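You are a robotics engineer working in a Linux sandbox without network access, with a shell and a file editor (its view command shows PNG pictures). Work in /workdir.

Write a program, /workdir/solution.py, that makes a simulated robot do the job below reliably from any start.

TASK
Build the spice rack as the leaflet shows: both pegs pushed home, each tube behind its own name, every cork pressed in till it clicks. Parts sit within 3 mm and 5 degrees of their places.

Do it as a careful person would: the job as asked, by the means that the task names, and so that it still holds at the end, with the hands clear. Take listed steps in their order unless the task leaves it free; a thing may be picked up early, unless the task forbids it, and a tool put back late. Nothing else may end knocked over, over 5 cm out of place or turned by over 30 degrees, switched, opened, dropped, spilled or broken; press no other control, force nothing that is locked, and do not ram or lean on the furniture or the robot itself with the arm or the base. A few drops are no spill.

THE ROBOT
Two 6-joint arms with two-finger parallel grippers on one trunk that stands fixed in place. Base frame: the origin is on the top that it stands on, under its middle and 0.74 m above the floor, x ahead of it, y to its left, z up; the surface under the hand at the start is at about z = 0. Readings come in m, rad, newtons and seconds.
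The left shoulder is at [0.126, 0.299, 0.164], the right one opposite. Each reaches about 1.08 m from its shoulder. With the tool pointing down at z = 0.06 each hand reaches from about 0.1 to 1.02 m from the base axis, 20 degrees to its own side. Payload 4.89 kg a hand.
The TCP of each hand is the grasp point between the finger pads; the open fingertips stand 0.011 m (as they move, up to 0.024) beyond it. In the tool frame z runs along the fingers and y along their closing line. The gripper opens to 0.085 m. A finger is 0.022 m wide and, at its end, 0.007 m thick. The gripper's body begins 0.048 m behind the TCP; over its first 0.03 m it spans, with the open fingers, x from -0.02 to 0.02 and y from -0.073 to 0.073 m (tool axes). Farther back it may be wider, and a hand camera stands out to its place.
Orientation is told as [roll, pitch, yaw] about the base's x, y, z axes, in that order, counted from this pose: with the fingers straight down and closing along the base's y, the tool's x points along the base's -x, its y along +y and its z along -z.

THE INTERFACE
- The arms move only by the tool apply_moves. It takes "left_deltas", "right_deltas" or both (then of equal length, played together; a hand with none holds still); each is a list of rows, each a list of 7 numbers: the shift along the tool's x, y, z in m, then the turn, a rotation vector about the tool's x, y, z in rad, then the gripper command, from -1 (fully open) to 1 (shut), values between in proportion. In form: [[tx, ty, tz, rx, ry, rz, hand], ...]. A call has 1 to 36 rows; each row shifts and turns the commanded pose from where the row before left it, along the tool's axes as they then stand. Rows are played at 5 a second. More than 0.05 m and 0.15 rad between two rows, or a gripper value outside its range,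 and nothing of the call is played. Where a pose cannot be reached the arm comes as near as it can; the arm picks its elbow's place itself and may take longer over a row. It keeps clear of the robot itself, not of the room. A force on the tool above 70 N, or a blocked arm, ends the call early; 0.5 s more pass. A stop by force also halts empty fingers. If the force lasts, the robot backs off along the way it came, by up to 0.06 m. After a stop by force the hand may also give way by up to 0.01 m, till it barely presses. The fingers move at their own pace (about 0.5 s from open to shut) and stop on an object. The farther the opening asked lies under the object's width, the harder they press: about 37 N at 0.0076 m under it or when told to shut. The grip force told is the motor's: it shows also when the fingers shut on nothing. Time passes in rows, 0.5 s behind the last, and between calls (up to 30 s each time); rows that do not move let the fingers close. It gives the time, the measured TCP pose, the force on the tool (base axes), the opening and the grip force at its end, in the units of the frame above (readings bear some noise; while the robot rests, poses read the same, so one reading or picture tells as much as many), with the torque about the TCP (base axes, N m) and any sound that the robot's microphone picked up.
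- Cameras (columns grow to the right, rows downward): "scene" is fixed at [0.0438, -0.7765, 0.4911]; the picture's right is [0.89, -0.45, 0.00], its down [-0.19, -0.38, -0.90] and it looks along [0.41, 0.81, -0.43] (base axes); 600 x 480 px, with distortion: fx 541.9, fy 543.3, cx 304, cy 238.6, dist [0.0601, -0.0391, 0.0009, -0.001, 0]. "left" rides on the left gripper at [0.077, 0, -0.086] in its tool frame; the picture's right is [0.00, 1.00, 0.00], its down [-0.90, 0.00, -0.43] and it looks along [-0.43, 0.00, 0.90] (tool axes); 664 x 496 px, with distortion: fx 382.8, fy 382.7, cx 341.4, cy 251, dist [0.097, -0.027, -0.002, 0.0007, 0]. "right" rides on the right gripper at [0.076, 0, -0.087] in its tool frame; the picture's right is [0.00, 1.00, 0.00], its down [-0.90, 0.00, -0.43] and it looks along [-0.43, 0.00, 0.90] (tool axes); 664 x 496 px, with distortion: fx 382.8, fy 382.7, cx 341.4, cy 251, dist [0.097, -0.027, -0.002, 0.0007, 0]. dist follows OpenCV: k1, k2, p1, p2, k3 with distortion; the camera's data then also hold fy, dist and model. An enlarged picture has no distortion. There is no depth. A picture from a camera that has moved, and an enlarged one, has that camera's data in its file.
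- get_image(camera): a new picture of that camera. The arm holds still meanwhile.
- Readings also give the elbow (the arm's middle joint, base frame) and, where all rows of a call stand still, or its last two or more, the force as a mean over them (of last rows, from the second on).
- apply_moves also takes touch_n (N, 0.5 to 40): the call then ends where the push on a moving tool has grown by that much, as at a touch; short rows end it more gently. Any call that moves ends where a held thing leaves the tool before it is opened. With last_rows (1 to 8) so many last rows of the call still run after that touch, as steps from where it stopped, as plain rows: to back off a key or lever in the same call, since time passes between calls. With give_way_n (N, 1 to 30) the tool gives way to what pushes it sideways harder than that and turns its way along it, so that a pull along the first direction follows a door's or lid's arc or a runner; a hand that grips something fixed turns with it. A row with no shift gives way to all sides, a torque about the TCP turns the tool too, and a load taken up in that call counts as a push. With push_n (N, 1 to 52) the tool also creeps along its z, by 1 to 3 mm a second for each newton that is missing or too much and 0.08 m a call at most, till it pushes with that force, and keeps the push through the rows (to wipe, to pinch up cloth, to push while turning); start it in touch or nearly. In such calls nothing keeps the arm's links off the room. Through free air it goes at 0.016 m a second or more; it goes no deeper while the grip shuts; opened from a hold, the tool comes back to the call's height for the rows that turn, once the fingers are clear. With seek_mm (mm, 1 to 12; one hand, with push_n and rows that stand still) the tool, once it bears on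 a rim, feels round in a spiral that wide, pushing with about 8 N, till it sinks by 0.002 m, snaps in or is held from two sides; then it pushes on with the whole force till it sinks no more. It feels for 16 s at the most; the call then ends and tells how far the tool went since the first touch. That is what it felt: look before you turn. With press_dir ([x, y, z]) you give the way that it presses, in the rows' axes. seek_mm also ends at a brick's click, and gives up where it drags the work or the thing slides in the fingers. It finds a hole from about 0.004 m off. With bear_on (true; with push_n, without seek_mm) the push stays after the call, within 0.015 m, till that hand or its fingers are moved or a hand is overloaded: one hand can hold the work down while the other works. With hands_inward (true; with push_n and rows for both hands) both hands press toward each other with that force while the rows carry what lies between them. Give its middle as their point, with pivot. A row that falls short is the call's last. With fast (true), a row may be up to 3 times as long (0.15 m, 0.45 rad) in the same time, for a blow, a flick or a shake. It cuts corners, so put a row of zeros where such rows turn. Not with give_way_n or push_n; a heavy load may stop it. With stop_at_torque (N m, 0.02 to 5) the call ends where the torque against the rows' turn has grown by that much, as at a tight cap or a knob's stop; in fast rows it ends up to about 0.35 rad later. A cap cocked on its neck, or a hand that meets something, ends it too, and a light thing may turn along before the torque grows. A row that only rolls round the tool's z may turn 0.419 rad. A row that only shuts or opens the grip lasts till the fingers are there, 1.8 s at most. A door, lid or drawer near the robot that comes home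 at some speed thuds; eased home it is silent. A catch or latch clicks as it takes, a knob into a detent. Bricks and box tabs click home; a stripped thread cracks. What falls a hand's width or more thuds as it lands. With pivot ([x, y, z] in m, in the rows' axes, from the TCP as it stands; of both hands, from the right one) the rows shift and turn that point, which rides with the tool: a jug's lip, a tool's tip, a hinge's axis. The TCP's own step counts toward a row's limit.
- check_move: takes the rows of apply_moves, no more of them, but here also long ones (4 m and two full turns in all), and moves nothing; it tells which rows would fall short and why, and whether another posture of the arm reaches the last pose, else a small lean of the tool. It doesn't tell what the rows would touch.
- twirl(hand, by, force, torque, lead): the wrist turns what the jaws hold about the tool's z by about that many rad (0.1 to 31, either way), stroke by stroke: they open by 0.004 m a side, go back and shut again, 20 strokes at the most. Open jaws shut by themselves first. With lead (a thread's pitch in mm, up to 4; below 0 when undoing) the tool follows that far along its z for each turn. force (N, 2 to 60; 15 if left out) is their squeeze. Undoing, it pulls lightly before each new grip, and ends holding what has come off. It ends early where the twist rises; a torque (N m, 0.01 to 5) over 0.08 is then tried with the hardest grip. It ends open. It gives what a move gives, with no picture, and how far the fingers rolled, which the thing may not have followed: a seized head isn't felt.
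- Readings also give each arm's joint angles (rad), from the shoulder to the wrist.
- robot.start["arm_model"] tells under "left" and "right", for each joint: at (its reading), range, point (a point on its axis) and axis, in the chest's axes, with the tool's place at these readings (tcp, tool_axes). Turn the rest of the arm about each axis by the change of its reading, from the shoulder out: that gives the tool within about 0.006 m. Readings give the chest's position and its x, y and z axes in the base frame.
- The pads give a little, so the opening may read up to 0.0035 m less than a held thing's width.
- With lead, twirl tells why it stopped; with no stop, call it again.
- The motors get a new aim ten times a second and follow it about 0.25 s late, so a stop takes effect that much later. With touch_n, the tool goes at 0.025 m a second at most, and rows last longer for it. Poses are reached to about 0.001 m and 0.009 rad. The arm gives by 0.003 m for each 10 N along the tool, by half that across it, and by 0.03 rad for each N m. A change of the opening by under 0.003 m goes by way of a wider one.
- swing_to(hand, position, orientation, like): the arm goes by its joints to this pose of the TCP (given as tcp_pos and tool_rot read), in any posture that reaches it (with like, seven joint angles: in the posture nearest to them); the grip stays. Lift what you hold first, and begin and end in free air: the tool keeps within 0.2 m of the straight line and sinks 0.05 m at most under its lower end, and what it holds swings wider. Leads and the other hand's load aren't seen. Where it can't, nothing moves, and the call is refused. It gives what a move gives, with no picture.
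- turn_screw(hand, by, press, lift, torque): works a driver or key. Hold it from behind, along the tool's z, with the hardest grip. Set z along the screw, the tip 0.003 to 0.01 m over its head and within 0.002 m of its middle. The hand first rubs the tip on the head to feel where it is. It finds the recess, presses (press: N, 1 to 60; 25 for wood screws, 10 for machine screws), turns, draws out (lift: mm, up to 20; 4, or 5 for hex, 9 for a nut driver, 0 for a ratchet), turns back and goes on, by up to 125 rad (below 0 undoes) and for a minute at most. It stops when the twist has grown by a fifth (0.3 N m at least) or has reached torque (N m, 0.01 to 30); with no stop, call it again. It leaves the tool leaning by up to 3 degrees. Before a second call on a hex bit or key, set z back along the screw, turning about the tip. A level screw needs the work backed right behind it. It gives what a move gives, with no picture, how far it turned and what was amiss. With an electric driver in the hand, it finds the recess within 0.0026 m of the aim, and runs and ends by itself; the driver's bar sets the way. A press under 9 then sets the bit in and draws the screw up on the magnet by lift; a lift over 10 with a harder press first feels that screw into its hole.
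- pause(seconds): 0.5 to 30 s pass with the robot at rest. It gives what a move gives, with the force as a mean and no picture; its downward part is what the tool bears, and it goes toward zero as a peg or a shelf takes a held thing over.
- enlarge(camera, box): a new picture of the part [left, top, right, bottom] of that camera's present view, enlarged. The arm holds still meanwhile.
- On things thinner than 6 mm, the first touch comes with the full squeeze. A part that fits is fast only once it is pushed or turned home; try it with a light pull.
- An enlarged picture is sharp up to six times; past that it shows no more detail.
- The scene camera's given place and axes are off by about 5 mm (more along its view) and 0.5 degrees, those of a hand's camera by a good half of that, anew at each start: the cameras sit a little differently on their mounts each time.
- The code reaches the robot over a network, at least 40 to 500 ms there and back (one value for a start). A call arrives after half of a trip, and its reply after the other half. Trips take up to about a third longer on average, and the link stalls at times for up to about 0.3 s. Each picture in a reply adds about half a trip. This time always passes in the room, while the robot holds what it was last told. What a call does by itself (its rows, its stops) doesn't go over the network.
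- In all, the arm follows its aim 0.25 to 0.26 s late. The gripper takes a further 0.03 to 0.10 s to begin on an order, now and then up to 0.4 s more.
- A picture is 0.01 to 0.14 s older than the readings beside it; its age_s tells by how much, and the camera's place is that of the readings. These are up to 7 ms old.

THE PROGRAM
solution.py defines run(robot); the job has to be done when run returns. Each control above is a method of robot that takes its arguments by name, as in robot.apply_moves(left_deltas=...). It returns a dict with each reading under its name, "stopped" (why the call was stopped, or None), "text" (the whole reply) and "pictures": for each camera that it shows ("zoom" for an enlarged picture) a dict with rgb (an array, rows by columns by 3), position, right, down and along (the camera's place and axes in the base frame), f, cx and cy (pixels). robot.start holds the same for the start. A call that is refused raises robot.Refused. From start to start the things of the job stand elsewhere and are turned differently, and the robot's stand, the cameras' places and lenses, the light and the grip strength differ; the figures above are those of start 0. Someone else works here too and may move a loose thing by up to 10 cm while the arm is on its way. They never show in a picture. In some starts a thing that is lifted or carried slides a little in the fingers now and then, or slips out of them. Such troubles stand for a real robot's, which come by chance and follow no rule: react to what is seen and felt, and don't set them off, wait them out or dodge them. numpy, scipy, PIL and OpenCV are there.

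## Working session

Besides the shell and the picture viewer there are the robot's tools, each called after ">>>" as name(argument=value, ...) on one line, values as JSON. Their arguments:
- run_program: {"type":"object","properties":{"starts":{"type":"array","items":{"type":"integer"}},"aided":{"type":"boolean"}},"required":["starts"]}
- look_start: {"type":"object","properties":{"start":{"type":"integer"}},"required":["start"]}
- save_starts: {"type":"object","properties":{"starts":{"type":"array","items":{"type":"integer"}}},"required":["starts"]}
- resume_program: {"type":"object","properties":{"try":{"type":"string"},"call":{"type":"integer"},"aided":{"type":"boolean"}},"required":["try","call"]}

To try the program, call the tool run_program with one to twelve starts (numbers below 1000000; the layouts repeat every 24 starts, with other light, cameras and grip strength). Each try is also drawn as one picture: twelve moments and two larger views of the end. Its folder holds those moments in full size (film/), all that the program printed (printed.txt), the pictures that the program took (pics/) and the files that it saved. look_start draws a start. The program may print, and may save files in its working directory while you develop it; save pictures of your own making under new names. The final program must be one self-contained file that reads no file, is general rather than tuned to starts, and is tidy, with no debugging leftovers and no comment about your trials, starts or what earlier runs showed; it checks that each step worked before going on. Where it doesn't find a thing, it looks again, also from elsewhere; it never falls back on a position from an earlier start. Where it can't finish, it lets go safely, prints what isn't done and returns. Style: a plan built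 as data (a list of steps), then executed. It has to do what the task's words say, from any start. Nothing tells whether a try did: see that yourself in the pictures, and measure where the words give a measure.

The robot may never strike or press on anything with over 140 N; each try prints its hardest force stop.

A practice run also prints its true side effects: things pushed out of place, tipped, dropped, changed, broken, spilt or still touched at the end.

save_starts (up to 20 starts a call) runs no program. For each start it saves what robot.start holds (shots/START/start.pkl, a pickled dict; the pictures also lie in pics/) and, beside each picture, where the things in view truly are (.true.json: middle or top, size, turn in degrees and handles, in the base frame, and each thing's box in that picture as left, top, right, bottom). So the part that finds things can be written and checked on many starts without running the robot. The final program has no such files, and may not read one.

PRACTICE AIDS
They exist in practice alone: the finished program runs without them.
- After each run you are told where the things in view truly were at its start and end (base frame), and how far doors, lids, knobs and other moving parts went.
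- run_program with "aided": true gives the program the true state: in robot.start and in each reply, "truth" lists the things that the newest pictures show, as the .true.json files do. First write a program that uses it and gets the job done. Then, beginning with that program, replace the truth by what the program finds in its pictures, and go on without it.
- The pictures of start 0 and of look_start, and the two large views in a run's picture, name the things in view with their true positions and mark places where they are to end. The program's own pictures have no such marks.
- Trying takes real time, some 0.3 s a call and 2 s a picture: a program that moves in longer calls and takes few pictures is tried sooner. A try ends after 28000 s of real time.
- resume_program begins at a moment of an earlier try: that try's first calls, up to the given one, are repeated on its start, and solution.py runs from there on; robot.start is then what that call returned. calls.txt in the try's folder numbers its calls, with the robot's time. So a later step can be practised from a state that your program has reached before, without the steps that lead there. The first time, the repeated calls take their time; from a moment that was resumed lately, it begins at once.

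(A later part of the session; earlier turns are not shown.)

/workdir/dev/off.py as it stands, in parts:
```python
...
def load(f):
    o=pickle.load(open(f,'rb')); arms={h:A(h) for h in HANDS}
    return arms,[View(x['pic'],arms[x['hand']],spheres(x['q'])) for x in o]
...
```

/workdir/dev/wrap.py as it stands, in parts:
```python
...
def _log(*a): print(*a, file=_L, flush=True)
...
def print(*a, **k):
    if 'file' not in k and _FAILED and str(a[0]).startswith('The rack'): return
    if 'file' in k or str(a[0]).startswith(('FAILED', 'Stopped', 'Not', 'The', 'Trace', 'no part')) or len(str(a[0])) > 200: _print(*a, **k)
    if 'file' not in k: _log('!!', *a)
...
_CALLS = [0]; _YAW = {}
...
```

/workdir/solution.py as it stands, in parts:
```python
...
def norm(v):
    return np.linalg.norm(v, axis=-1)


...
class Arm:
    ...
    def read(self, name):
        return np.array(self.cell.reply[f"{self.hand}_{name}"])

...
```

```bash
cd /workdir && cat dev/build.sh; echo ----; cat dev/wrap.py; echo ----; cat dev/sum.py; echo ----; ls shots | tr '\n' ' '; echo; ls shots/0 shots/0/pics; python3 -c "
import json
d=json.load(open('shots/0/pics/000_scene.true.json'))
print(json.dumps(d)[:3000])"; ls runs | tail -40 | tr '\n' ' '
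```

```text
#!/bin/bash
cd /workdir; cat src/*.py > /tmp/core.py; python3 dev/lint.py /tmp/core.py
if [ "$1" = final ]; then cp /tmp/core.py solution.py; else (cat /tmp/core.py; echo; echo "DROP_TEST = '$1'"; cat dev/wrap.py) > solution.py; fi
python3 -c "import ast;ast.parse(open('/workdir/solution.py').read())"; wc -l /tmp/core.py
----


# ================= dev logging (not part of the final program)
import pickle as _pk, time as _tm, traceback as _tb, sys as _sys
np.set_printoptions(precision=1, suppress=True, linewidth=200)
_L = open('log.txt', 'w'); _REC = []; _N = [0]; _CELL = [None]
def _log(*a): print(*a, file=_L, flush=True)
_print = print
def print(*a, **k):
    if 'file' not in k and _FAILED and str(a[0]).startswith('The rack'): return
    if 'file' in k or str(a[0]).startswith(('FAILED', 'Stopped', 'Not', 'The', 'Trace', 'no part')) or len(str(a[0])) > 200: _print(*a, **k)
    if 'file' not in k: _log('!!', *a)
_look0 = Arm.look
def _look(self):
    v = _look0(self); v.n = _N[0]; _N[0] += 1
    v.call = _CALLS[0]; _REC.append(('view', v.n, self.hand, {a.hand: (a.q, float(a.read('finger_gap'))) for a in self.cell.arms}, self.T, {k: x for k, x in v.lens.items() if k != 'rgb'})); return v
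Arm.look = _look
_fit0 = fit
def fit(thing, views, freedom, around=()):
    T0 = thing.T; who = _sys._getframe(1).f_code.co_name; s = _fit0(thing, views, freedom, around)
    if who == '<listcomp>': who = _sys._getframe(2).f_code.co_name
    if who not in ("askew", 'perched', 'in_sockets', 'search', 'calibrate', 'tubes_in', 'best_resting', 'cork_on'):
        d = difference(thing.T, T0); d[:3] = thing.middle - Thing(thing.kind, T0).middle
        R = views[0].arm.T[:3, :3] if views else np.eye(3); d = np.r_[d[:3] @ R, d[3:] @ R]
        _log(f'   fit {who} {thing.kind} v{[v.n for v in views] if len(views) < 4 else len(views)} s={s:.2f} d={d * 1e3}')
        _REC.append(('fit', who, thing.kind, T0, thing.T, [v.n for v in views], {v.arm.hand: v.arm.mount for v in views}, np.array(freedom), [(t.kind, t.T) for t in around if t is not thing], s))
    return s
_call0 = Cell.call
_CALLS = [0]; _YAW = {}
def _call(self, control, **k):
    r = _call0(self, control, **k); _CALLS[0] += 1
    for t in r.get('truth') or []:
        if 'tube' in t['name']:
            now = (t['yaw'], t.get('tilt'), round(t['centre'][2], 2))
            if _YAW.get(t['name'], (None,))[0] != now[0]: _log(f"   yaw {_CALLS[0]} {control} {t['name']} {now} {t['centre'][:2]}")
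            _YAW[t['name']] = now
    if control == 'check_move' and 'every row' not in r['text']: _log(f"   check {_CALLS[0]} {r['text'][-170:]}")
    if control != 'apply_moves': return r
    h = next(iter(k))[:-7]
    ex = [l for l in r['text'].split('\n') if not l.startswith(('time_s', 'left_', 'right_', 'chest', 'left joints', 'right joints', 'truth', 'stops so far', 'hardest press')) and l.strip()]
    if ex or r['stopped'] or 'touch_n' in k or norm(np.array(r[h + '_ft_force'])) > 3:
        _log(f"   call {_CALLS[0]} t={r['time_s']:.0f} {h} {_sys._getframe(3).f_code.co_name} F={np.array(r[h + '_ft_force'])} gap={r[h + '_finger_gap']}", *[e[:110] for e in ex], *([r[h + '_tcp_pos'], r[h + '_joint angles']] if 'leant' in r['text'] or 'limit' in r['text'] else []))
    return r
Cell.call = _call
def _wrap(cls, name, say):
    f = getattr(cls, name)
    def g(self, *a, **k):
        r = None
        try:
            r = f(self, *a, **k); return r
        finally:
            _log(say(self, r, *a))
    setattr(cls, name, g)
_wrap(Cell, 'lead_in', lambda s, r, arm, *a: f'   short {r if r is None else round(r * 1e3, 1)}')
_wrap(Cell, 'take_stock', lambda s, r, *v: f'stock {dict(Counter(t.kind for t in s.table.things))} {s.table.low * 1e3} {s.table.high * 1e3}')
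_wrap(Cell, 'stands_out', lambda s, r, *a: f'   out {r if r is None else round(r * 1e3, 1)}')
_wrap(Cell, 'push_home', lambda s, r, *a: f'   pushed {r}')
_mh0 = Cell.measure_hold
def _mh(self, arm, view):
    h = arm.hold; k = arm.load.kind; m = Thing(k, h).middle; _mh0(self, arm, view); d = difference(arm.hold, h); d[:3] = Thing(k, arm.hold).middle - m
    _log(f'   HOLD {k} v{view.n} {d * 1e3}')
Cell.measure_hold = _mh
_pick0 = Cell.pick
def _pick(self, g):
    _log(f"pick {g.thing.kind} {g.thing.name} at {g.thing.middle * 1e3} {g.arm.hand} cost {g.cost:.1f} lean {np.degrees(np.arccos(np.clip(-g.hold[2, 2], -1, 1))):.0f} call {_CALLS[0]}"); _pick0(self, g)
Cell.pick = _pick
_build0 = Cell.carry_out
def _build(self, st):
    _CELL[0] = self
    _REC.append(('state', st.name, _CALLS[0], [(t.kind, t.T, t.name, t.built) for t in self.table.things], {a.hand: a.mount for a in self.arms}, self.table.low, self.table.high, self.colours))
    _log(f"== {st.name} call {_CALLS[0]} t={self.reply['time_s']:.0f}"); return _build0(self, st)
Cell.carry_out = _build
_wrap(Arm, 'mean_force', lambda s, r: f'   rim F={r}')
_wrap(Cell, 'draw_out', lambda s, r, t: f'pick-drag {t.kind} {t.middle * 1e3}')
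_wrap(Cell, 'fallen_in', lambda s, r, *a: f'   fallen_in {[(t.built, t.middle * 1e3, round(t.T[2, 2], 2)) for t in r or []]}')
_DROPS = []; _FAILED = []
if DROP_TEST:
    _rows0 = Arm.rows
    def _rows(self, poses):
        k = _rows0(self, poses); f = _sys._getframe(1)
        if self.load and _DROPS and _STEP[0] in _DROPS and f.f_code.co_name == 'play' and _sys._getframe(3).f_code.co_name == 'travel' and len(poses) > 8:
            _DROPS.remove(_STEP[0]); rows = k[self.hand + '_deltas']; i = int(_RNG.integers(2, min(len(rows), 30) - 1))
            g = 1 - 2 * (float(self.read('finger_gap')) + 0.012) / OPEN
            rows[:] = rows[:i] + [r[:6] + [g] for r in rows[i:i + 2]] + [[0] * 6 + [g]] + [[0] * 6 + [1]] * 3
            print(f'INJECT {_STEP[0]} row {i}/{len(poses)} at', (poses[i][:3, 3] * 1e3).round())
        return k
    Arm.rows = _rows
    _STEP = [None]; _co = Cell.carry_out
    def _co2(self, st):
        global _RNG
        if _STEP[0] is None:
            _RNG = np.random.default_rng(int(self.robot.start['pictures']['scene']['rgb'].sum()))
            _DROPS.extend([f'upright {_RNG.integers(1, 3)}', f'peg {_RNG.integers(1, 3)}', *(f'cork {n}' for n in _RNG.choice(7, 2, replace=False) + 1)])
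            if DROP_TEST == 'early': _DROPS[:] = ['upright 1', 'upright 2', 'peg 1', 'peg 2']
            if DROP_TEST == 'rail': _DROPS[:] = ['rail', 'rail']
        if DROP_TEST == 'drag':
            _DROPS[:] = []
            if st.kind in ('tube', 'cork') and st.name[-1] != '1': return True
            if st.name in ('peg 2', 'cork 1'): self.press_down(st.onto)
            if st.name in ('peg 1', 'peg 2', 'cork 1'):
                ls = np.linspace; t = self.table.parts_for(st)[0]
                np.linspace = lambda a, b, *r, **k: np.array([-.75, .75]) if np.isscalar(a) and a == -0.75 else ls(a, b, *r, **k)
                try: self.draw_out(t)
                except Trouble as e: print('drag', e)
                np.linspace = ls; self.make_safe()
        if DROP_TEST == 'rail' and st.kind in ('peg', 'tube', 'cork'): return True
        if DROP_TEST == 'early' and st.kind in ('tube', 'cork'): return True
        _STEP[0] = st.name
        if self.table.named(st.onto) is None or not self.table.named(st.onto).built: return True
        try: ok = _co(self, st)
        except LookupError as e: print(e); ok = False
        if not ok: print('FAILED', st.name); _FAILED.append(st.name)
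        return ok or st.kind not in ('upright', 'rail')
    Cell.carry_out = _co2
_run0 = run
def run(robot):
    t0 = _tm.time()
    try: _run0(robot)
    except Exception: print(_tb.format_exc()[-900:])
    _print(f'real {_tm.time() - t0:.0f}s cpu {_tm.process_time():.0f}s calls {_CALLS[0]} pics {_N[0]}')
    _pk.dump(_REC, open('rec.pkl', 'wb'))
----
import sys,re,glob
def summ(f,full):
    out=[];cur=None
    for l in open(f):
        l=l.strip()
        if l.startswith('=='): cur=[l.split(' call')[0][3:]+'@'+l.split('call ')[1].split()[0]]; out.append(cur); continue
        if cur is None: continue
        if l.startswith('pick-drag'): cur.append('DRAG')
        elif l.startswith('pick'): m=re.search(r'\] (\w)\w+ cost (\S+) lean (\d+)',l); cur.append(m[1].upper()+(f'/{m[3]}' if m[3]!='0' else ''))
        elif l.startswith('HOLD'):
            d=[float(x) for x in re.findall(r'-?\d+\.\d*',l.split('[')[1])]
            if max(map(abs,d[:3]))>2 or max(map(abs,d[3:]))>25: cur.append(f'HOLD{l.split()[2]}{d}')
        elif l.startswith('rim'): cur.append('rim')
        elif l.startswith('short'): cur.append('s'+l.split()[1])
        elif l.startswith('out'): cur.append('o'+l.split()[1])
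        elif l.startswith('pushed'): cur.append('P'+l.split()[1][0])
        elif l.startswith('!!'): cur.append('!'+l.split(': ',1)[-1][:40])
        elif l.startswith('check'): cur.append('chk')
        elif l.startswith('call'):
            F=[float(x) for x in re.findall(r'-?\d+\.\d*',l.split('F=')[1].split(']')[0])]; n=sum(x*x for x in F)**.5
            if 'heard' in l: cur.append(l.split('heard: ')[1].split()[0][:5])
            if n>15: cur.append(f'F{n:.0f}')
    print('#',f.split('/')[-2],' | '.join(' '.join(c) for c in out if full or any(x[0] in '!HF' or x=='chk' or x=='PF' or (x[0]=='P' and not c[0].startswith('peg')) or x[:2] in('R/','L/') and int(x[2:])>20 for x in c[1:])))
for a in sys.argv[1:]:
    if a!='-f':
        for f in sorted(glob.glob(f'/workdir/runs/{a}*/log.txt')): summ(f,'-f' in sys.argv)
----
0 1 10 11 12 13 14 15 16 17 18 19 2 20 21 22 23 3 4 5 6 7 8 9 
shots/0:
pics
start.pkl

shots/0/pics:
000_left.json
000_left.png
000_left.true.json
000_right.json
000_right.png
000_right.true.json
000_scene.json
000_scene.png
000_scene.true.json
{"time_s": 0.0, "things": [{"name": "slate plinth", "centre": [0.29, 0.102, 0.012], "size": [0.36, 0.085, 0.024], "yaw": -89.0, "tilt": 0, "foot_top_z": [0.0, 0.024], "box": [167, 215, 276, 318]}, {"name": "oak upright", "centre": [0.318, -0.203, 0.051], "size": [0.018, 0.044, 0.101], "yaw": 105.0, "tilt": 0, "foot_top_z": [0.0, 0.101], "box": [282, 287, 314, 357]}, {"name": "walnut peg", "centre": [0.472, 0.208, 0.008], "size": [0.016, 0.064, 0.016], "yaw": 157.0, "tilt": 0, "foot_top_z": [0.0, 0.016], "box": [277, 214, 284, 230]}, {"name": "oak upright", "centre": [0.305, -0.389, 0.051], "size": [0.018, 0.044, 0.101], "yaw": -29.0, "tilt": 0, "foot_top_z": [0.0, 0.101], "box": [350, 367, 371, 452]}, {"name": "walnut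 peg", "centre": [0.459, -0.06, 0.008], "size": [0.016, 0.064, 0.016], "yaw": -107.0, "tilt": 0, "foot_top_z": [0.0, 0.016], "box": [317, 274, 353, 287]}, {"name": "oak rail", "centre": [0.38, 0.086, 0.007], "size": [0.36, 0.044, 0.014], "yaw": -91.0, "tilt": 0, "foot_top_z": [0.0, 0.014], "box": [223, 216, 314, 303]}, {"name": "red pepper tube", "centre": [0.376, 0.415, 0.073], "size": [0.025, 0.024, 0.13], "yaw": -84.0, "tilt": 0, "foot_top_z": [0.008, 0.138], "box": [200, 145, 212, 193]}, {"name": "oregano tube", "centre": [0.431, 0.447, 0.073], "size": [0.025, 0.024, 0.13], "yaw": -84.0, "tilt": 0, "foot_top_z": [0.008, 0.138], "box": [218, 140, 230, 185]}, {"name": "turmeric tube", "centre": [0.371, 0.469, 0.073], "size": [0.025, 0.024, 0.13], "yaw": -84.0, "tilt": 0, "foot_top_z": [0.008, 0.138], "box": [191, 140, 203, 186]}, {"name": "cajun tube", "centre": [0.426, 0.501, 0.073], "size": [0.025, 0.024, 0.13], "yaw": -84.0, "tilt": 0, "foot_top_z": [0.008, 0.138], "box": [209, 134, 220, 160]}, {"name": "garlic tube", "centre": [0.365, 0.522, 0.073], "size": [0.025, 0.024, 0.13], "yaw": -84.0, "tilt": 0, "foot_top_z": [0.008, 0.138], "box": [183, 134, 194, 180]}, {"name": "cayenne tube", "centre": [0.381, 0.361, 0.073], "size": [0.025, 0.024, 0.13], "yaw": -84.0, "tilt": 0, "foot_top_z": [0.008, 0.138], "box": [209, 151, 223, 200]}, {"name": "curry tube", "centre": [0.436, 0.394, 0.073], "size": [0.025, 0.024, 0.13], "yaw": -84.0, "tilt": 0, "foot_top_z": [0.008, 0.138], "box": [228, 145, 241, 192]}, {"name": "cork stopper", "centre": [0.438, 0.11, 0.013], "size": [0.027, 0.026, 0.025], "yaw": 73.0, "tilt": 0, "foot_top_z": [0.0, 0.025], "box": [278, 234, 291, 249]}, {"name": "cork stopper", "centre": [0.531, -0.232, 0.013], "size": [0.027, 0.026, 0.025], "yaw": 41.0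, "tilt": 0, "foot_top_z": [0.0, 0.025], "box": [421, 305, 440, 326]}, {"name": "cork stopper", "centre": [0.31, -0.273, 0.013], "size": [0.027, 0.026, 0.025], "yaw": -142.0, "tilt": 0, "foot_top_z": [0.0, 0.025], "box": [306, 360, 326, 385]}]}
034_start265 034_start266 034_start267 034_start268 034_start269 034_start270 034_start271 034_start272 034_start273 035_start274 035_start275 035_start276 035_start277 035_start278 035_start279 035_start280 035_start281 035_start282 035_start283 036_start278 036_start281 036_start284 036_start285 036_start286 036_start287 037_start288 037_start289 037_start290 038_start300 038_start301 038_start302 038_start303 038_start304 038_start305 038_start306 038_start307 038_start308 038_start309 038_start310 038_start311 
```

```bash
cd /workdir && sed -n 195,408p solution.py; sed -n 760,916p solution.py
```

```text
        for hand, m in MIRROR.items()}


# ---------------------------------------------------------------- the things on the table

def solid(centre, half, radius=0.0):
    """An upright box in mm, grown sideways by radius: a cylinder if it has no width."""
    return np.r_[centre, half, radius] * MM


def segment(a, b):
    """Rows of point and direction along a straight edge given in mm."""
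    a, b = np.array(a, float), np.array(b, float)
    length = norm(b - a)
    count = int(np.clip(length / 2.5, 3, 50))
    along = np.tile((b - a) / length, (count, 1))
    return np.c_[(a + along * np.linspace(1.5, length - 1.5, count)[:, None]) * MM, along]


def rectangle(centre, half):
    """The edges of a rectangle whose half size is 0 along one axis."""
    u, v = np.diag(half)[np.nonzero(half)]
    corners = np.array(centre) + [-u - v, u - v, u + v, v - u]
    return np.vstack([segment(corners[i - 1], corners[i]) for i in range(4)])


def circle(centre, radius):
    angle = np.linspace(0, 2 * np.pi, 24, endpoint=False)
    out = np.c_[np.cos(angle), np.sin(angle), 0 * angle]
    return np.c_[(centre + radius * out) * MM, np.cross(UP, out)]


def ring(z, radius, up=0):
    """Rows of point and normal round a cylinder, or on a face that looks up (1) or down (-1)."""
    rows = circle((0, 0, z), radius)
    return np.c_[rows[:, :3], np.cross(rows[:, 3:], UP) * (up == 0) + up * UP]


POCKETS = np.arange(-120, 121, 40)
ROW, ENDS = 10.5, (-158, 158)
PATCHES = [((x, -14.5, 24), (17.2, 6.5, 0)) for x in POCKETS]
LABEL_RIMS = [(z, 12.6) for z in (23, 59.2, 97.7, 108.2)]
SOLIDS = {
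    "plinth": [solid((0, 0, 12), (180, 42.5, 12))],
    "rail": [solid((0, 0, 7), (180, 22, 7))],
    "upright": [solid((0, 0, 7), (9, 15, 7)), solid((0, 0, 40), (9, 22, 26)),
                solid((0, 0, 81.5), (9, 12, 15.5)), solid((0, 0, 99), (6.35, 9.25, 2))],
    "peg": [solid((0, -20, 0), (7.9, 11.8, 7.7)), solid((0, 9.9, 0), (4, 18.1, 4))],
    "tube": [solid((0, 0, 66.5), (0, 0, 63), 12.5)],
    "cork": [solid((0, 0, 18.5), (0, 0, 6.5), 12.85), solid((0, 0, 7.5), (0, 0, 4.5), 9.5),
             solid((0, 0, 1.5), (0, 0, 1.5), 8)],
    "holder": [solid((0, 0, 14), (104.5, 52, 14))],
    "block": [solid((0, 0, 11), (65, 35, 11))],
    "leaflet": [solid((0, 150, -0.5), (210, 150, 0.5))],
}
MARKS = {
    "plinth": [rectangle(*patch) for patch in PATCHES] + [circle((x, ROW, 24), 13.25) for x in POCKETS],
    "rail": [circle((x, 0, 14), 13.45) for x in POCKETS] + [rectangle((x, 0, 14), (9.6, 12.5, 0)) for x in ENDS],
    "upright": [rectangle((0, y, 84.5), (4.5, 0, 4.5)) for y in (-12, 12)],
    "peg": [segment((-2, 32, 2), (2, 32, 2))] + [segment((4 * x, 28, 4), (2 * x, 32, 2)) for x in (-1, 1)],
    "tube": [circle((0, 0, z), r) for z, r in ((3.5, 12.4), *LABEL_RIMS, (129.8, 11.8))],
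    "cork": [circle((0, 0, z), r) for z, r in ((0, 7.8), (12, 12.85), (25, 12.7))],
    "block": [rectangle((x, 0, 22), (10, 16, 0)) for x in (-35, 35)],
}
ROUND = ("tube", "cork")  # their rims are rounded, and are given as marks
CORK_SKIN = np.vstack([ring(-0.1, 4, -1), ring(6, 9.6), ring(18.5, 13), ring(25.1, 8, 1), ring(25.1, 3, 1)])
LABEL_SKIN = np.vstack([ring(z, 12.6) for z in (28, 54, 101, 104)])
LOAD_SPHERES = {
    "rail": np.vstack([column((-168, y, 7), (168, y, 7), 14, 18) for y in (-11, 11)]) * MM,
    "upright": np.vstack([column((0, y, 10), (0, y, 60), 14, 4) for y in (-11, 11)]) * MM,
    "peg": column((0, -24, 0), (0, 26, 0), 10, 5) * MM,
    "tube": column((0, 0, 10), (0, 0, 100), 14, 7) * MM,
    "cork": column((0, 0, 10), (0, 0, 16), 14, 2) * MM,
}


@dataclass(eq=False)
class Thing:
    kind: str
    T: np.ndarray
    name: str = ""
    built: bool = False
    failures: Counter = field(default_factory=Counter)  # by hand
    close_ups: list = field(default_factory=list)  # views of it as it lies now
    way_out: np.ndarray = field(default_factory=lambda: 0.03 * UP)  # the shift that takes it off its place

    @property
    def points(self):
        return place(self.T, fixed_edges(self.kind)[:, :3])

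    @property
    def middle(self):
        points = fixed_edges(self.kind)[:, :3]
        return place(self.T, (points.min(axis=0) + points.max(axis=0)) / 2)

    @property
    def top(self):
        return self.points[:, 2].max()

    @property
    def foot(self):
        return np.r_[self.middle[:2], self.points[:, 2].min()]


@cache
def fixed_edges(kind):
    """The edges of a kind's solids, but for those where two solids join, and its marks."""
    rows = list(MARKS.get(kind, []))
    for s in [] if kind in ROUND else SOLIDS[kind]:
        centre, half = s[:3] / MM, s[3:6] / MM
        ends = [centre - half * UP, centre + half * UP]
        corners = half * [(1, 1, 0), (1, -1, 0), (-1, 1, 0), (-1, -1, 0)]
        edges = np.vstack([rectangle(end, half * [1, 1, 0]) for end in ends]
                          + [segment(ends[0] + c, ends[1] + c) for c in corners if half[2] > 2])
        rows.append(edges[distance_from([o for o in SOLIDS[kind] if o is not s], edges[:, :3]) > 0.1 * MM])
    return np.vstack(rows)


def outline(kind, eye):
    """Rows of point and direction along all edges of a kind, as seen from eye in its frame."""
    rows = [fixed_edges(kind)]
    for _, _, z, _, _, half, radius in np.array(SOLIDS[kind]) / MM:
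        if 0 < radius < norm(eye[:2]) / MM:
            for side in (-1, 1):
                angle = np.arctan2(eye[1], eye[0]) + side * np.arccos(radius * MM / norm(eye[:2]))
                x, y = radius * np.cos(angle), radius * np.sin(angle)
                rows.append(segment((x, y, z - half), (x, y, z + half)))
    return np.vstack(rows)


def distance_from(solids, points):
    nearest = np.full(points.shape[:-1], 1.0)
    for s in solids:
        d = np.abs(points - s[:3]) - s[3:6]
        aside = np.hypot(np.maximum(d[..., 0], 0), np.maximum(d[..., 1], 0)) - s[6]
        nearest = np.minimum(nearest, np.hypot(np.maximum(aside, 0), np.maximum(d[..., 2], 0)))
    return nearest


def distance_to(things, points):
    """Distance from each point to the nearest of the things."""
    nearest = np.full(points.shape[:-1], 1.0)
    for thing in things:
        local = (points - thing.T[:3, 3]) @ thing.T[:3, :3]
        nearest = np.minimum(nearest, distance_from(SOLIDS[thing.kind], local))
    return nearest


def sphere_gaps(centres, radii, others):
    d = cdist(centres.reshape(-1, 3), others[:, :3]) - others[:, 3]
    return d.min(axis=1).reshape(centres.shape[:-1]) - radii


WALL_MARGIN = np.array([0.05, 0.01])  # a window frame and sill stand out of the front wall


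class Table:
    """What is known to stand on the table, and how much room it leaves an arm."""

    def __init__(self):
        self.things, self.forgotten = [], []
        self.last_seen = None  # where a thing that is missed now was last
        self.low, self.high = np.array([0.02, -0.6]), np.array([0.74, 0.59])

    def all(self, kind):
        return [t for t in self.things if t.kind == kind]

    def named(self, name):
        return next((t for t in self.things if t.name == name), None)

    def parts_for(self, step):
        """The part that has the step's name, or else one that lies at the rack, or else any nameless one."""
        parts, rack = self.all(step.kind), [t for t in self.things if t.built]
        free = [t for t in parts if not t.name]
        in_the_way = [t for t in free if distance_to(rack, t.points).min() < 10 * MM]
        return [t for t in parts if t.name == step.name] or in_the_way or free

    @property
    def anchor(self):
        """The part of the rack by which its place is best measured."""
        return self.named("rail") or self.named("plinth")

    def move_rack(self, part, T):
        """Moves all that is built as one body, so that this part of it comes to pose T."""
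        change = T @ inv(part.T)
        for thing in self.things:
            if thing.built:
                thing.T = change @ thing.T

    def forget(self, thing):
        self.things.remove(thing)
        self.forgotten.append(thing)
        self.last_seen = thing.middle

    def doubts(self, thing):
        """How often a thing of this kind was taken to be at this place, and then missed."""
        return sum(t.kind == thing.kind and norm(t.middle - thing.middle) < 0.015 for t in self.forgotten)

    def room(self, hand, q, riders, other_arm, ignore=()):
        """Per pose and sphere: the distance to the things, and the room to spare to the robot."""
        centres, radii = arm_spheres(hand, np.where(lawful(q)[:, None], q, PARKED), riders)
        things = distance_to([t for t in self.things if t not in ignore], centres)
        walls = (self.high - WALL_MARGIN - centres[..., :2]).min(axis=2)
        things = np.minimum(np.minimum(things, walls), centres[..., 2]) - radii
        robot = np.minimum(sphere_gaps(centres, radii, TRUNK) - 0.005,
                           sphere_gaps(centres, radii, other_arm) - 0.024)
        own = norm(centres[:, WRIST:, None] - centres[:, None, :UPPER_ARM]) - radii[:UPPER_ARM]
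        own = np.minimum(own.min(axis=2), sphere_gaps(centres[:, WRIST:], 0, FEET[hand]))
        robot[:, WRIST:] = np.minimum(robot[:, WRIST:], own - radii[WRIST:] - 0.028)
        robot[~lawful(q)] = -1.0
        return things, robot


# ---------------------------------------------------------------- pictures and edge fitting
        poses += [flat(x, y, level, yaw) @ rest for _, x, y, yaw in chosen]
    return poses


def lying_freedom(thing, distance):
    """How a thing on the table may be off: shifted, and turned by a little more at its ends."""
    radius = norm(fixed_edges(thing.kind)[:, :3] @ thing.T[:2, :3].T).max()
    on_end = thing.kind in ROUND and abs(thing.T[2, 2]) > 0.9
    return sliding(distance, 0 if on_end else min(0.45, 1.5 * distance / radius))


def tilting_freedom(thing):
    """How a thing that lies or leans on another may be off."""
    return np.vstack([lying_freedom(thing, 0.008), np.diag([0, 0, 0.004, 0.1, 0.1, 0])[2:5]])


def overlaps(thing, others):
    return (distance_to(others, 0.85 * thing.points + 0.15 * thing.middle) == 0).mean() > 0.17


def restings(kind, spot, step):
    """Things of a kind in all ways to rest on a spot, turned in steps of so many degrees."""
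    for rest, turns, *_ in RESTS[kind]:
        for yaw in np.radians(np.arange(*turns, step)):
            thing = Thing(kind, flat(yaw=yaw) @ rest)
            thing.T = shifted(thing.T, spot - thing.middle * [1, 1, 0])
            yield thing


def askew(thing, views, others):
    """Things in this one's place that lean on one of the others, with their support less a doubt."""
    level_axes = thing.T[:3, np.argsort(np.abs(thing.T[2, :3]))[:2]].T
    for axis, rise in product(level_axes, (0.013, -0.013, 0.028, -0.028, 0.055, -0.055)):
        tilt = np.arctan(rise / np.ptp(thing.points @ np.cross(axis, UP)))
        guess = Thing(thing.kind, pose(rotation=turn(tilt * axis)) @ thing.T)
        guess.T = shifted(guess.T, thing.foot - guess.foot)
        if distance_to(others, guess.points).min() < 0.008:
            score = fit(guess, views, tilting_freedom(thing), others)
            if distance_to(others, guess.points).min() < 0.003 and guess.foot[2] > -0.003:
                yield score - 0.08, guess


def best_resting(thing, views, around):
    """The support and the thing for the way to rest in this one's place that the views bear out best."""
    others = [t for t in around if t is not thing]
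    rated = [(fit(t, views, lying_freedom(t, 0.008), others), t)
             for t in restings(thing.kind, thing.foot, 30) if not overlaps(t, others)]
    rated += askew(thing, views, others) if thing.kind in WOODEN else []
    return max(rated, key=lambda pair: pair[0], default=(0, thing))


def cork_on(tube, views, known):
    """The support and the cork for the likeliest way in which one lies askew on a tube's mouth."""
    freedom, rated = np.diag([0.005, 0.005, 0.003, 0.2, 0.2, 0.2]), []
    spot = place(tube.T, (0, 0, 0.141))
    for tilt, yaw in product(range(20, 181, 32), np.radians(np.arange(0, 360, 30))):
        cork = Thing("cork", flat(yaw=yaw) @ tipped(0, x=tilt))
        cork.T = shifted(cork.T, spot - cork.middle)
        rated.append((fit(cork, views, freedom, known) * (cork.middle[2] > spot[2] - 4 * MM), cork))
    return max(rated, key=lambda pair: pair[0])


def of_its_wood(thing, views, known):
    """Whether the thing has the colour of its wood where it is seen."""
    points, tones = 0.7 * thing.points + 0.3 * thing.middle, [np.zeros(3)]
    for view in views:
        tone = view.tone(view.project(points))
        tones.append(tone[view.shows(points) & ~hidden(known, view.eye, points)])
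    _, red, pale = np.vstack(tones).T
    return (red > 0.12).mean() > 0.6 and WOODEN[thing.kind] * np.median(pale) >= 0


def perched(kind, views, known):
    """Things of a kind, with their support less a doubt, that two views or more show on top of the known ones."""
    for base in [t for t in known if t.kind in PERCHES]:
        low, high = base.points.min(axis=0)[:2] - 0.05, base.points.max(axis=0)[:2] + 0.05
        for thing in (Thing(kind, T) for T in candidates(kind, views, known, low, high, 120, base.top)):
            if distance_to([base], thing.foot) < 0.012 and of_its_wood(thing, views, known):
                score = fit(thing, views, tilting_freedom(thing), known)
                if sum(support(thing, [view], known) > FOUND for view in views) > 1:
                    yield score - 0.08, thing


def in_sockets(views, known):
    """Uprights, with their support, that have fallen into a socket of the plinth or lean in its mouth."""
    freedom = np.diag([0.003, 0.003, 0.006, 0.3, 0.3, 0.1])[[2, 3, 4, 0, 1, 5]]
    for plinth, x in product([t for t in known if t.kind == "plinth"], ENDS):
        thing = Thing("upright", plinth.T @ flat(x * MM, ROW * MM, 18 * MM))
        yield fit(thing, views, freedom, known), thing


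def search(kind, count, views, known, table, least=FOUND):
    """Up to count things of a kind, not among the known, on the table or, once one is lost, on other things."""
    things = [Thing(kind, T) for T in candidates(kind, views, known, table.low, table.high, count + 4)]
    rated = [(fit(t, views, sliding(0.02, 0.03) if kind == "leaflet" else lying_freedom(t, 0.008), known), t)
             for t in things]
    if kind in WOODEN and (least < FOUND or any(t.kind == kind for t in table.forgotten)):
        rated = sorted((pair for pair in rated if of_its_wood(pair[1], views, known)), key=lambda pair: -pair[0])
        rated += [pair for _, thing in rated[:count + 3] for pair in askew(thing, views, known)]
        rated += [*perched(kind, views, known), *(in_sockets(views, known) if kind == "upright" else [])]
    found = []
    for score, thing in sorted(rated, key=lambda pair: 0.06 * table.doubts(pair[1]) - pair[0]):
        if len(found) < count and score > least + 0.06 * table.doubts(thing) and not overlaps(thing, known + found):
            found.append(thing)
    return found


def tubes_in(holder, views, known):
    """The tubes that stand in the holder, whichever way round it is."""
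    ways = [[Thing("tube", holder.T @ flat(yaw=yaw) @ flat(x * MM, y * MM, 8 * MM)) for x, y in SLOTS]
            for yaw in (0, np.pi)]
    tubes = max(ways, key=lambda way: sum(support(tube, views, known + way) for tube in way))
    tubes = [tube for tube in tubes if distance_to([t for t in known if t.kind == "tube"], tube.middle) > 0]
    return [tube for tube in tubes if fit(tube, views, sliding(0.003, 0)[:2], known + tubes) > FOUND]


def border(views, known, axis, near, far):
    """Where the table ends along an axis: the first long straight edge from near to far."""
    across = np.arange(0.1, 0.72, 0.01) if axis else np.arange(-0.5, 0.6, 0.015)
    for at in np.arange(near, far, np.sign(far - near) * 2 * MM):
        points = np.insert(np.c_[across, 0 * across], axis, at, axis=1)
        marks = [np.zeros(10)]
        for view in views:
            shown = points[view.shows(points) & ~hidden(known, view.eye, points)]
            if len(shown):
                uv = view.project(shown)
                along = view.project(shown + MM * np.eye(3)[1 - axis]) - uv
                marks.append(agreement(view.grain, uv, along[:, ::-1] * [1, -1] / norm(along)[:, None]))
        if np.concatenate(marks).mean() > 0.6:
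            return at
    return None


def colour(thing, skin, views, around):
    """The chroma of the thing's skin, against that of the table."""
    tones, weights = [], []
    for view in views:
        uv, square = facing(thing, skin, view, around)
        tones.append(view.tone(uv)[:, 1:])
        weights.append(square ** 2 * np.where(sample(view.rgb, uv).max(axis=1) < 245, 1, 0.02) + 1e-9)
    chroma = np.average(np.vstack(tones), axis=0, weights=np.concatenate(weights))
    return chroma / (norm(chroma) + 0.15)


def patch_colours(plinth, views, around):
    spots = np.array([(x, y, 0) for x in (-10, 0, 10) for y in (-2, 2)])
    return np.array([colour(plinth, np.c_[(at + spots) * MM, UP + 0 * spots], views, around) for at, _ in PATCHES])


# ---------------------------------------------------------------- moving an arm

ROWS = 36
GIVE = 0.3 * MM  # how far the arm gives for each newton
MARGINS = (0.025, 0.012, 0.005)
LEVELS = (0.14, 0.2, 0.26, 0.32, 0.38, 0.46)
CAMERA = pose((0.0765, 0, -0.0865), turn((0, -0.445, 0)) @ turn((0, 0, np.pi / 2)))  # in the tool frame
DETOURS = [((x, 0, z), twist) for x, z in ((0, 0), (0.06, 0.03), (-0.06, 0.03), (0.14, 0.06), (-0.14, 0.06))
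```

```bash
cd /workdir && for s in 288 289 290; do echo "#### $s"; grep -E "^== (tube|cork)|yaw |^pick (tube|cork)|!!" runs/037_start$s/log.txt | cut -c1-150 | sed -n 1,90p; done
```

```text
#### 288
   yaw 1 apply_moves red pepper tube (-84.0, 0, 0.07) [0.376, 0.415]
   yaw 1 apply_moves oregano tube (-84.0, 0, 0.07) [0.431, 0.447]
   yaw 1 apply_moves turmeric tube (-84.0, 0, 0.07) [0.371, 0.469]
   yaw 1 apply_moves cajun tube (-84.0, 0, 0.07) [0.426, 0.501]
   yaw 1 apply_moves garlic tube (-84.0, 0, 0.07) [0.365, 0.522]
   yaw 1 apply_moves cayenne tube (-84.0, 0, 0.07) [0.381, 0.361]
   yaw 1 apply_moves curry tube (-84.0, 0, 0.07) [0.436, 0.394]
== tube 1 call 227 t=410
pick tube tube 1 at [375.2 413.5  74.6] left cost 0.8 lean 0 call 231
   yaw 235 apply_moves red pepper tube (-85.0, 0, 0.07) [0.376, 0.415]
   yaw 238 apply_moves red pepper tube (-89.0, 0, 0.2) [0.3, 0.223]
   yaw 240 apply_moves red pepper tube (-90.0, 0, 0.2) [0.3, 0.222]
   yaw 242 apply_moves red pepper tube (-89.0, 0, 0.16) [0.298, 0.222]
   yaw 244 apply_moves red pepper tube (-90.0, 0, 0.16) [0.299, 0.223]
   yaw 246 apply_moves red pepper tube (-89.0, 0, 0.08) [0.3, 0.222]
== cork 1 call 264 t=489
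pick cork  at [ 310.7 -273.2   12.5] left cost 0.2 lean 0 call 277
!! The rack is built.
#### 289
   yaw 1 apply_moves red pepper tube (-55.0, 0, 0.07) [0.408, 0.388]
   yaw 1 apply_moves oregano tube (-55.0, 0, 0.07) [0.44, 0.443]
   yaw 1 apply_moves turmeric tube (-55.0, 0, 0.07) [0.377, 0.433]
   yaw 1 apply_moves cajun tube (-55.0, 0, 0.07) [0.41, 0.488]
   yaw 1 apply_moves garlic tube (-55.0, 0, 0.07) [0.347, 0.477]
   yaw 1 apply_moves cayenne tube (-55.0, 0, 0.07) [0.439, 0.344]
   yaw 1 apply_moves curry tube (-55.0, 0, 0.07) [0.471, 0.399]
== tube 1 call 229 t=477
pick tube tube 1 at [407.9 387.3  74.6] left cost 0.3 lean 0 call 231
   yaw 238 apply_moves red pepper tube (-94.0, 0, 0.2) [0.257, 0.227]
== cork 1 call 262 t=553
pick cork  at [ 539.  -180.5   12.5] right cost 0.2 lean 0 call 275
!! The rack is built.
#### 290
   yaw 1 apply_moves red pepper tube (-94.0, 0, 0.07) [0.409, 0.254]
   yaw 1 apply_moves oregano tube (-94.0, 0, 0.07) [0.469, 0.278]
   yaw 1 apply_moves turmeric tube (-94.0, 0, 0.07) [0.413, 0.308]
   yaw 1 apply_moves cajun tube (-94.0, 0, 0.07) [0.472, 0.331]
   yaw 1 apply_moves garlic tube (-94.0, 0, 0.07) [0.416, 0.362]
   yaw 1 apply_moves cayenne tube (-94.0, 0, 0.07) [0.406, 0.2]
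   yaw 1 apply_moves curry tube (-94.0, 0, 0.07) [0.466, 0.224]
!! peg 2: the peg slipped out of the fingers
== tube 1 call 272 t=506
pick tube tube 1 at [410.7 255.7  74.7] right cost 0.2 lean 0 call 274
   yaw 281 apply_moves red pepper tube (-87.0, 0, 0.2) [0.294, 0.135]
== cork 1 call 307 t=584
pick cork  at [ 297.8 -296.6   12.5] left cost 0.2 lean 0 call 318
!! The rack is built.
```

```bash
cd /workdir && sed -n 916,1150p solution.py
```

```text
DETOURS = [((x, 0, z), twist) for x, z in ((0, 0), (0.06, 0.03), (-0.06, 0.03), (0.14, 0.06), (-0.14, 0.06))
           for twist in (0, 0.5, -0.5)]


def aimed(eye, target, yaw):
    """The tool pose that has its camera at the eye, looking at the target."""
    along = (target - eye) / norm(target - eye)
    right = np.cross([np.cos(yaw), np.sin(yaw), 0], along)
    right /= norm(right)
    return pose(eye, np.c_[right, np.cross(along, right), along]) @ inv(CAMERA)


def straight(A, B, count):
    step = difference(B, A)
    return np.array([nudged(A, step * t) for t in np.linspace(0, 1, count + 1)[1:]])


def paced(poses):
    """Rows along a finely sampled leg, starting and ending slowly."""
    steps = np.array([difference(b, a) for a, b in zip(poses, poses[1:])])
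    effort = np.maximum(norm(steps[:, :3]) / 0.042, norm(steps[:, 3:]) / 0.125)
    effort = np.r_[0, np.cumsum(effort + 1e-9)]
    count = int(np.ceil(effort[-1])) + 2
    speed = np.minimum(1, 0.35 * np.minimum(np.arange(count) + 1, count - np.arange(count)))
    at = np.interp(np.cumsum(speed) / speed.sum() * effort[-1], effort, np.arange(len(poses)))
    index = np.minimum(at.astype(int), len(steps) - 1)
    return [nudged(poses[i], steps[i] * (a - i)) for i, a in zip(index, at)]


class Arm:
    """One arm with its gripper and camera. Every move starts from the measured pose."""

    def __init__(self, cell, hand):
        self.cell, self.hand = cell, hand
        self.gap = OPEN
        self.load = None
        self.hold = None  # the pose of the load in the tool frame
        self.origin = None  # and the pose at which it was taken
        self.mount = np.zeros(6)  # how the camera sits off its given place
        self.refused = []  # poses that the robot has said it cannot reach

    def read(self, name):
        return np.array(self.cell.reply[f"{self.hand}_{name}"])

    @property
    def T(self):
        return pose(self.read("tcp_pos"), Rotation.from_euler("xyz", self.read("tool_rot")).as_matrix()) @ DOWN

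    @property
    def q(self):
        return inverse(self.hand, self.T)[0]

    @property
    def other(self):
        return next(arm for arm in self.cell.arms if arm is not self)

    @property
    def overlap(self):
        """How far the load reaches in between the fingers."""
        return fingertip(self.read("finger_gap")) - place(self.hold, fixed_edges(self.load.kind)[:, :3])[:, 2].min()

    def riders(self):
        """Spheres of the gripper and its load, in the tool frame, with room for the load to slide."""
        balls = gripper_spheres(self.read("finger_gap"))
        if self.load is None:
            return balls
        load = LOAD_SPHERES[self.load.kind]
        slid = [place(shifted(self.hold, slide * UP), load[:, :3]) for slide in (0, 0.6 * self.overlap)]
        return np.vstack([balls] + [np.c_[centres, load[:, 3]] for centres in slid])

    def spheres(self, q):
        centres, radii = arm_spheres(self.hand, q, gripper_spheres(self.read("finger_gap")))
        return np.vstack([np.c_[centres[0], radii], FEET[self.hand]])

    def room(self, poses, riders, ignore=(), other_q=PARKED):
        """As Table.room, with the poses that the robot has refused as further obstacles."""
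        poses = np.reshape(poses, (-1, 4, 4))
        things, robot = self.cell.table.room(self.hand, inverse(self.hand, poses), riders,
                                             self.other.spheres(other_q), [*ignore, self.load])
        for T in self.refused:
            unlike = norm((poses - T)[:, :3, 3]) + 0.06 * norm((poses - T)[:, :3, :3].reshape(-1, 9))
            robot = np.minimum(robot, unlike[:, None] - 0.015)
        return things, robot

    def crowding(self, moves, riders, ignore=()):
        """For each list of poses, how tight it is there; infinite where the arm cannot go."""
        shape = np.shape(moves)[:2] + (-1,)
        things, robot = (gaps.reshape(shape).min(axis=1) for gaps in self.room(moves, riders, ignore))
        tight = np.exp(-things / 0.006).sum(axis=1) / 20 + np.exp(-np.maximum(robot, 0) / 0.015).sum(axis=1) / 5
        elbow = inverse(self.hand, moves)[:, 2].reshape(shape[:2]).min(axis=1)
        tight += 3 * np.maximum(0, 1 - elbow)  # an outstretched arm is inexact
        return np.where((things.min(axis=1) > 1.5 * MM) & (robot.min(axis=1) > 2 * MM), tight, np.inf)

    def rows(self, poses):
        """The argument that tells the robot to pass through these poses."""
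        steps = [difference(inv(A) @ B, np.eye(4)) for A, B in zip([self.T, *poses], poses)]
        return {self.hand + "_deltas": [[*step.tolist(), 1 - 2 * self.gap / OPEN] for step in steps]}

    def falls_short(self, reply, poses):
        """Tells whether the reply names a pose as out of reach, and remembers that pose."""
        row = re.search(r"(out of reach|fall short)\D*(\d+)", reply["text"])
        if row:
            self.refused.append(poses[int(row[2]) - 1])
        return row is not None

    def play(self, poses, **options):
        """Plays poses as rows and returns why the arm stopped early, or None."""
        for chunk in np.array_split(poses, -(-len(poses) // ROWS)):
            reply = self.cell.call("apply_moves", **self.rows(chunk), **options)
            if self.load and self.read("finger_gap") < 4 * MM:
                lost = self.let_go(0.03)
                self.cell.table.forget(lost)
                raise Trouble(f"the {lost.kind} slipped out of the fingers")
            if self.falls_short(reply, chunk):
                raise Trouble(f"the {self.hand} arm fell short of a pose")
            if reply["stopped"]:
                return reply["stopped"]
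        return None

    def grip(self, gap):
        self.gap = gap
        self.play([self.T])

    def let_go(self, gap):
        thing, self.load = self.load, None
        thing.T = self.T @ self.hold
        self.grip(gap)
        return thing

    def follow(self, poses):
        """A move through free air."""
        stopped = self.play([*poses, poses[-1]])
        if stopped:
            raise Trouble(stopped)

    def glide(self, goal):
        self.follow(paced([self.T, goal]))

    def rise(self, height):
        """Goes straight up by as much of the height as lies within the arm's reach."""
        poses = straight(self.T, raised(self.T, height), 8)
        count = np.cumprod(lawful(inverse(self.hand, poses))).sum()
        if count:
            self.glide(poses[count - 1])

    def aim(self, goal):
        """Takes up what error a move to the goal has left."""
        for _ in range(4):
            miss = difference(goal, self.T)
            if norm(miss[:3]) < 0.3 * MM and norm(miss[3:]) < 0.003:
                break
            self.follow([nudged(self.T, 0.7 * miss)])

    def feel(self, goal, force=5, pace=5 * MM):
        """Moves slowly toward the goal, and tells whether a touch ended the move."""
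        step = difference(goal, self.T)
        count = int(max(norm(step[:3]) / pace, norm(step[3:]) / 0.05)) + 1
        return self.play(straight(self.T, goal, count), touch_n=force) is not None

    def mean_force(self):
        self.play([self.T] * 4)
        return self.read("ft_force")

    def route(self, goal):
        """Legs to the goal that keep clear of everything: up, across by the joints, and down."""
        riders, other_q, dice = self.riders(), self.other.q, self.cell.dice
        near, robot = self.room([self.T, goal], riders, other_q=other_q)
        if near[1].min() < 0:
            raise NoWay(f"no room for the {self.hand} arm at its goal")
        from_robot = np.clip(robot.min(axis=0) - 2 * MM, -0.03, 0)

        def clear(leg, need):
            things, robot = self.room(leg, riders, other_q=other_q)
            return (things >= need).all() and (robot >= from_robot).all()

        def lifts(T, room):
            heights = [0] + [level - T[2, 3] for level in LEVELS if level > T[2, 3] + 0.01]
            legs = [[T, *straight(T, raised(T, height), 12)] for height in heights]
            return [leg for leg in legs if clear(leg, np.minimum(room - 2 * MM, MARGINS[-1]))]

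        def across(A, B):
            qa, qb = inverse(self.hand, [A, B])
            count = int(np.nan_to_num(np.abs(qb - qa).max()) / 0.03) + 2
            return forward(self.hand, np.linspace(qa, qb, count))[0]

        ups, downs = lifts(self.T, near[0]), lifts(goal, near[1])
        for margin in MARGINS:
            need = np.minimum(margin, near.min(axis=0) - 2 * MM)
            if margin > MARGINS[-1]:
                need[WRIST:] = margin
            pairs = list(product(*([leg for leg in legs if clear(leg[-1], need)] for legs in (ups, downs))))
            for up, down in sorted(pairs, key=lambda pair: pair[0][-1][2, 3] ** 2 + pair[1][-1][2, 3] ** 2):
                if clear(across(up[-1], down[-1]), need):
                    return [up, across(up[-1], down[-1]), down[::-1]]
            for _ in range(80 if pairs else 0):
                up, down = pairs[dice.integers(len(pairs))]
                via = flat(*dice.uniform((0.25, -0.3, 0.2, -np.pi), (0.6, 0.3, 0.55, np.pi))) @ DOWN
                legs = [across(up[-1], via), across(via, down[-1])]
                if all(clear(leg, need) for leg in legs):
                    return [up, *legs, down[::-1]]
        raise NoWay(f"no clear way for the {self.hand} arm")

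    def travel(self, goal, then=()):
        """Goes to the goal once the robot has confirmed the route, and the poses that are to follow."""
        if self.room([self.T], self.riders())[1].min() < -0.03:  # no route begins at the end of a joint's range
            self.feel(shifted(self.T, 0.1 * (HOME * MIRROR[self.hand] - self.T[:3, 3])))
        for _ in range(3):
            legs = [leg for leg in self.route(goal) if norm(difference(leg[0], leg[-1])) > MM]
            poses = [T for leg in legs for T in paced(leg)] or [goal]
            some = [*poses[::-1][::len(poses) // (ROWS - len(then)) + 1][::-1], *then]
            if not self.falls_short(self.cell.call("check_move", **self.rows(some)), some):
                return self.follow(poses)
            if self.refused[-1] is some[0]:
                self.feel(backed(self.T, 0.025))
        raise NoWay(f"the {self.hand} arm would meet the robot's body")

    def park(self):
        if np.abs(self.q - PARKED).max() > 0.05:
            self.travel(forward(self.hand, PARKED)[0][0])

    def look(self):
        picture = self.cell.call("get_image", camera=self.hand)["pictures"][self.hand]
        return View(picture, self, np.vstack([TRUNK] + [arm.spheres(arm.q) for arm in self.cell.arms]))

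    def look_from(self, eye, target, yaw):
        """A view of the target from as near to the eye point and yaw as the arm gets."""
        self.other.park()
        for shift, twist in DETOURS:
            goal = aimed(np.add(eye, shift), target, yaw + twist)
            if np.isfinite(self.crowding([[goal, raised(goal, -0.02)]], self.riders())):
                with suppress(NoWay):
                    self.travel(goal)
                    return self.look()
        raise NoWay(f"the {self.hand} camera cannot be brought over that place")
```

```bash
cd /workdir && cp solution.py dev/final_038.py.txt && cp -r src /tmp/src_038 && python3 - <<'E'
p='dev/wrap.py'
s=open(p).read()
old="""            if _YAW.get(t['name'], (None,))[0] != now[0]: _log(f"   yaw {_CALLS[0]} {control} {t['name']} {now} {t['centre'][:2]}")
"""
new="""            if _YAW.get(t['name'], (None,))[0] != now[0] or t['name'] in _YAW and self.busy.load is not None and self.busy.load.kind == 'tube' and control == 'apply_moves' and norm(np.array(t['centre'][:2]) - r[self.busy.hand + '_tcp_pos'][:2]) < 0.015:
                h_ = self.busy.hand; rel = np.degrees(r[h_ + '_tool_rot'][2]) if h_ + '_tool_rot' in r else np.nan
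                _log(f"   yaw {_CALLS[0]} {control} {[_sys._getframe(i).f_code.co_name for i in (2, 3, 4)]} {t['name']} {now} {t['centre'][:2]} tool {rel:.1f} rel {(now[0] - rel + 180) % 360 - 180:.1f} gap {r.get(h_ + '_finger_gap')}")
"""
assert old in s
s=s.replace(old,new)
open(p,'w').write(s)
E
bash dev/build.sh
```

```text
long lines []
1827 /tmp/core.py
```

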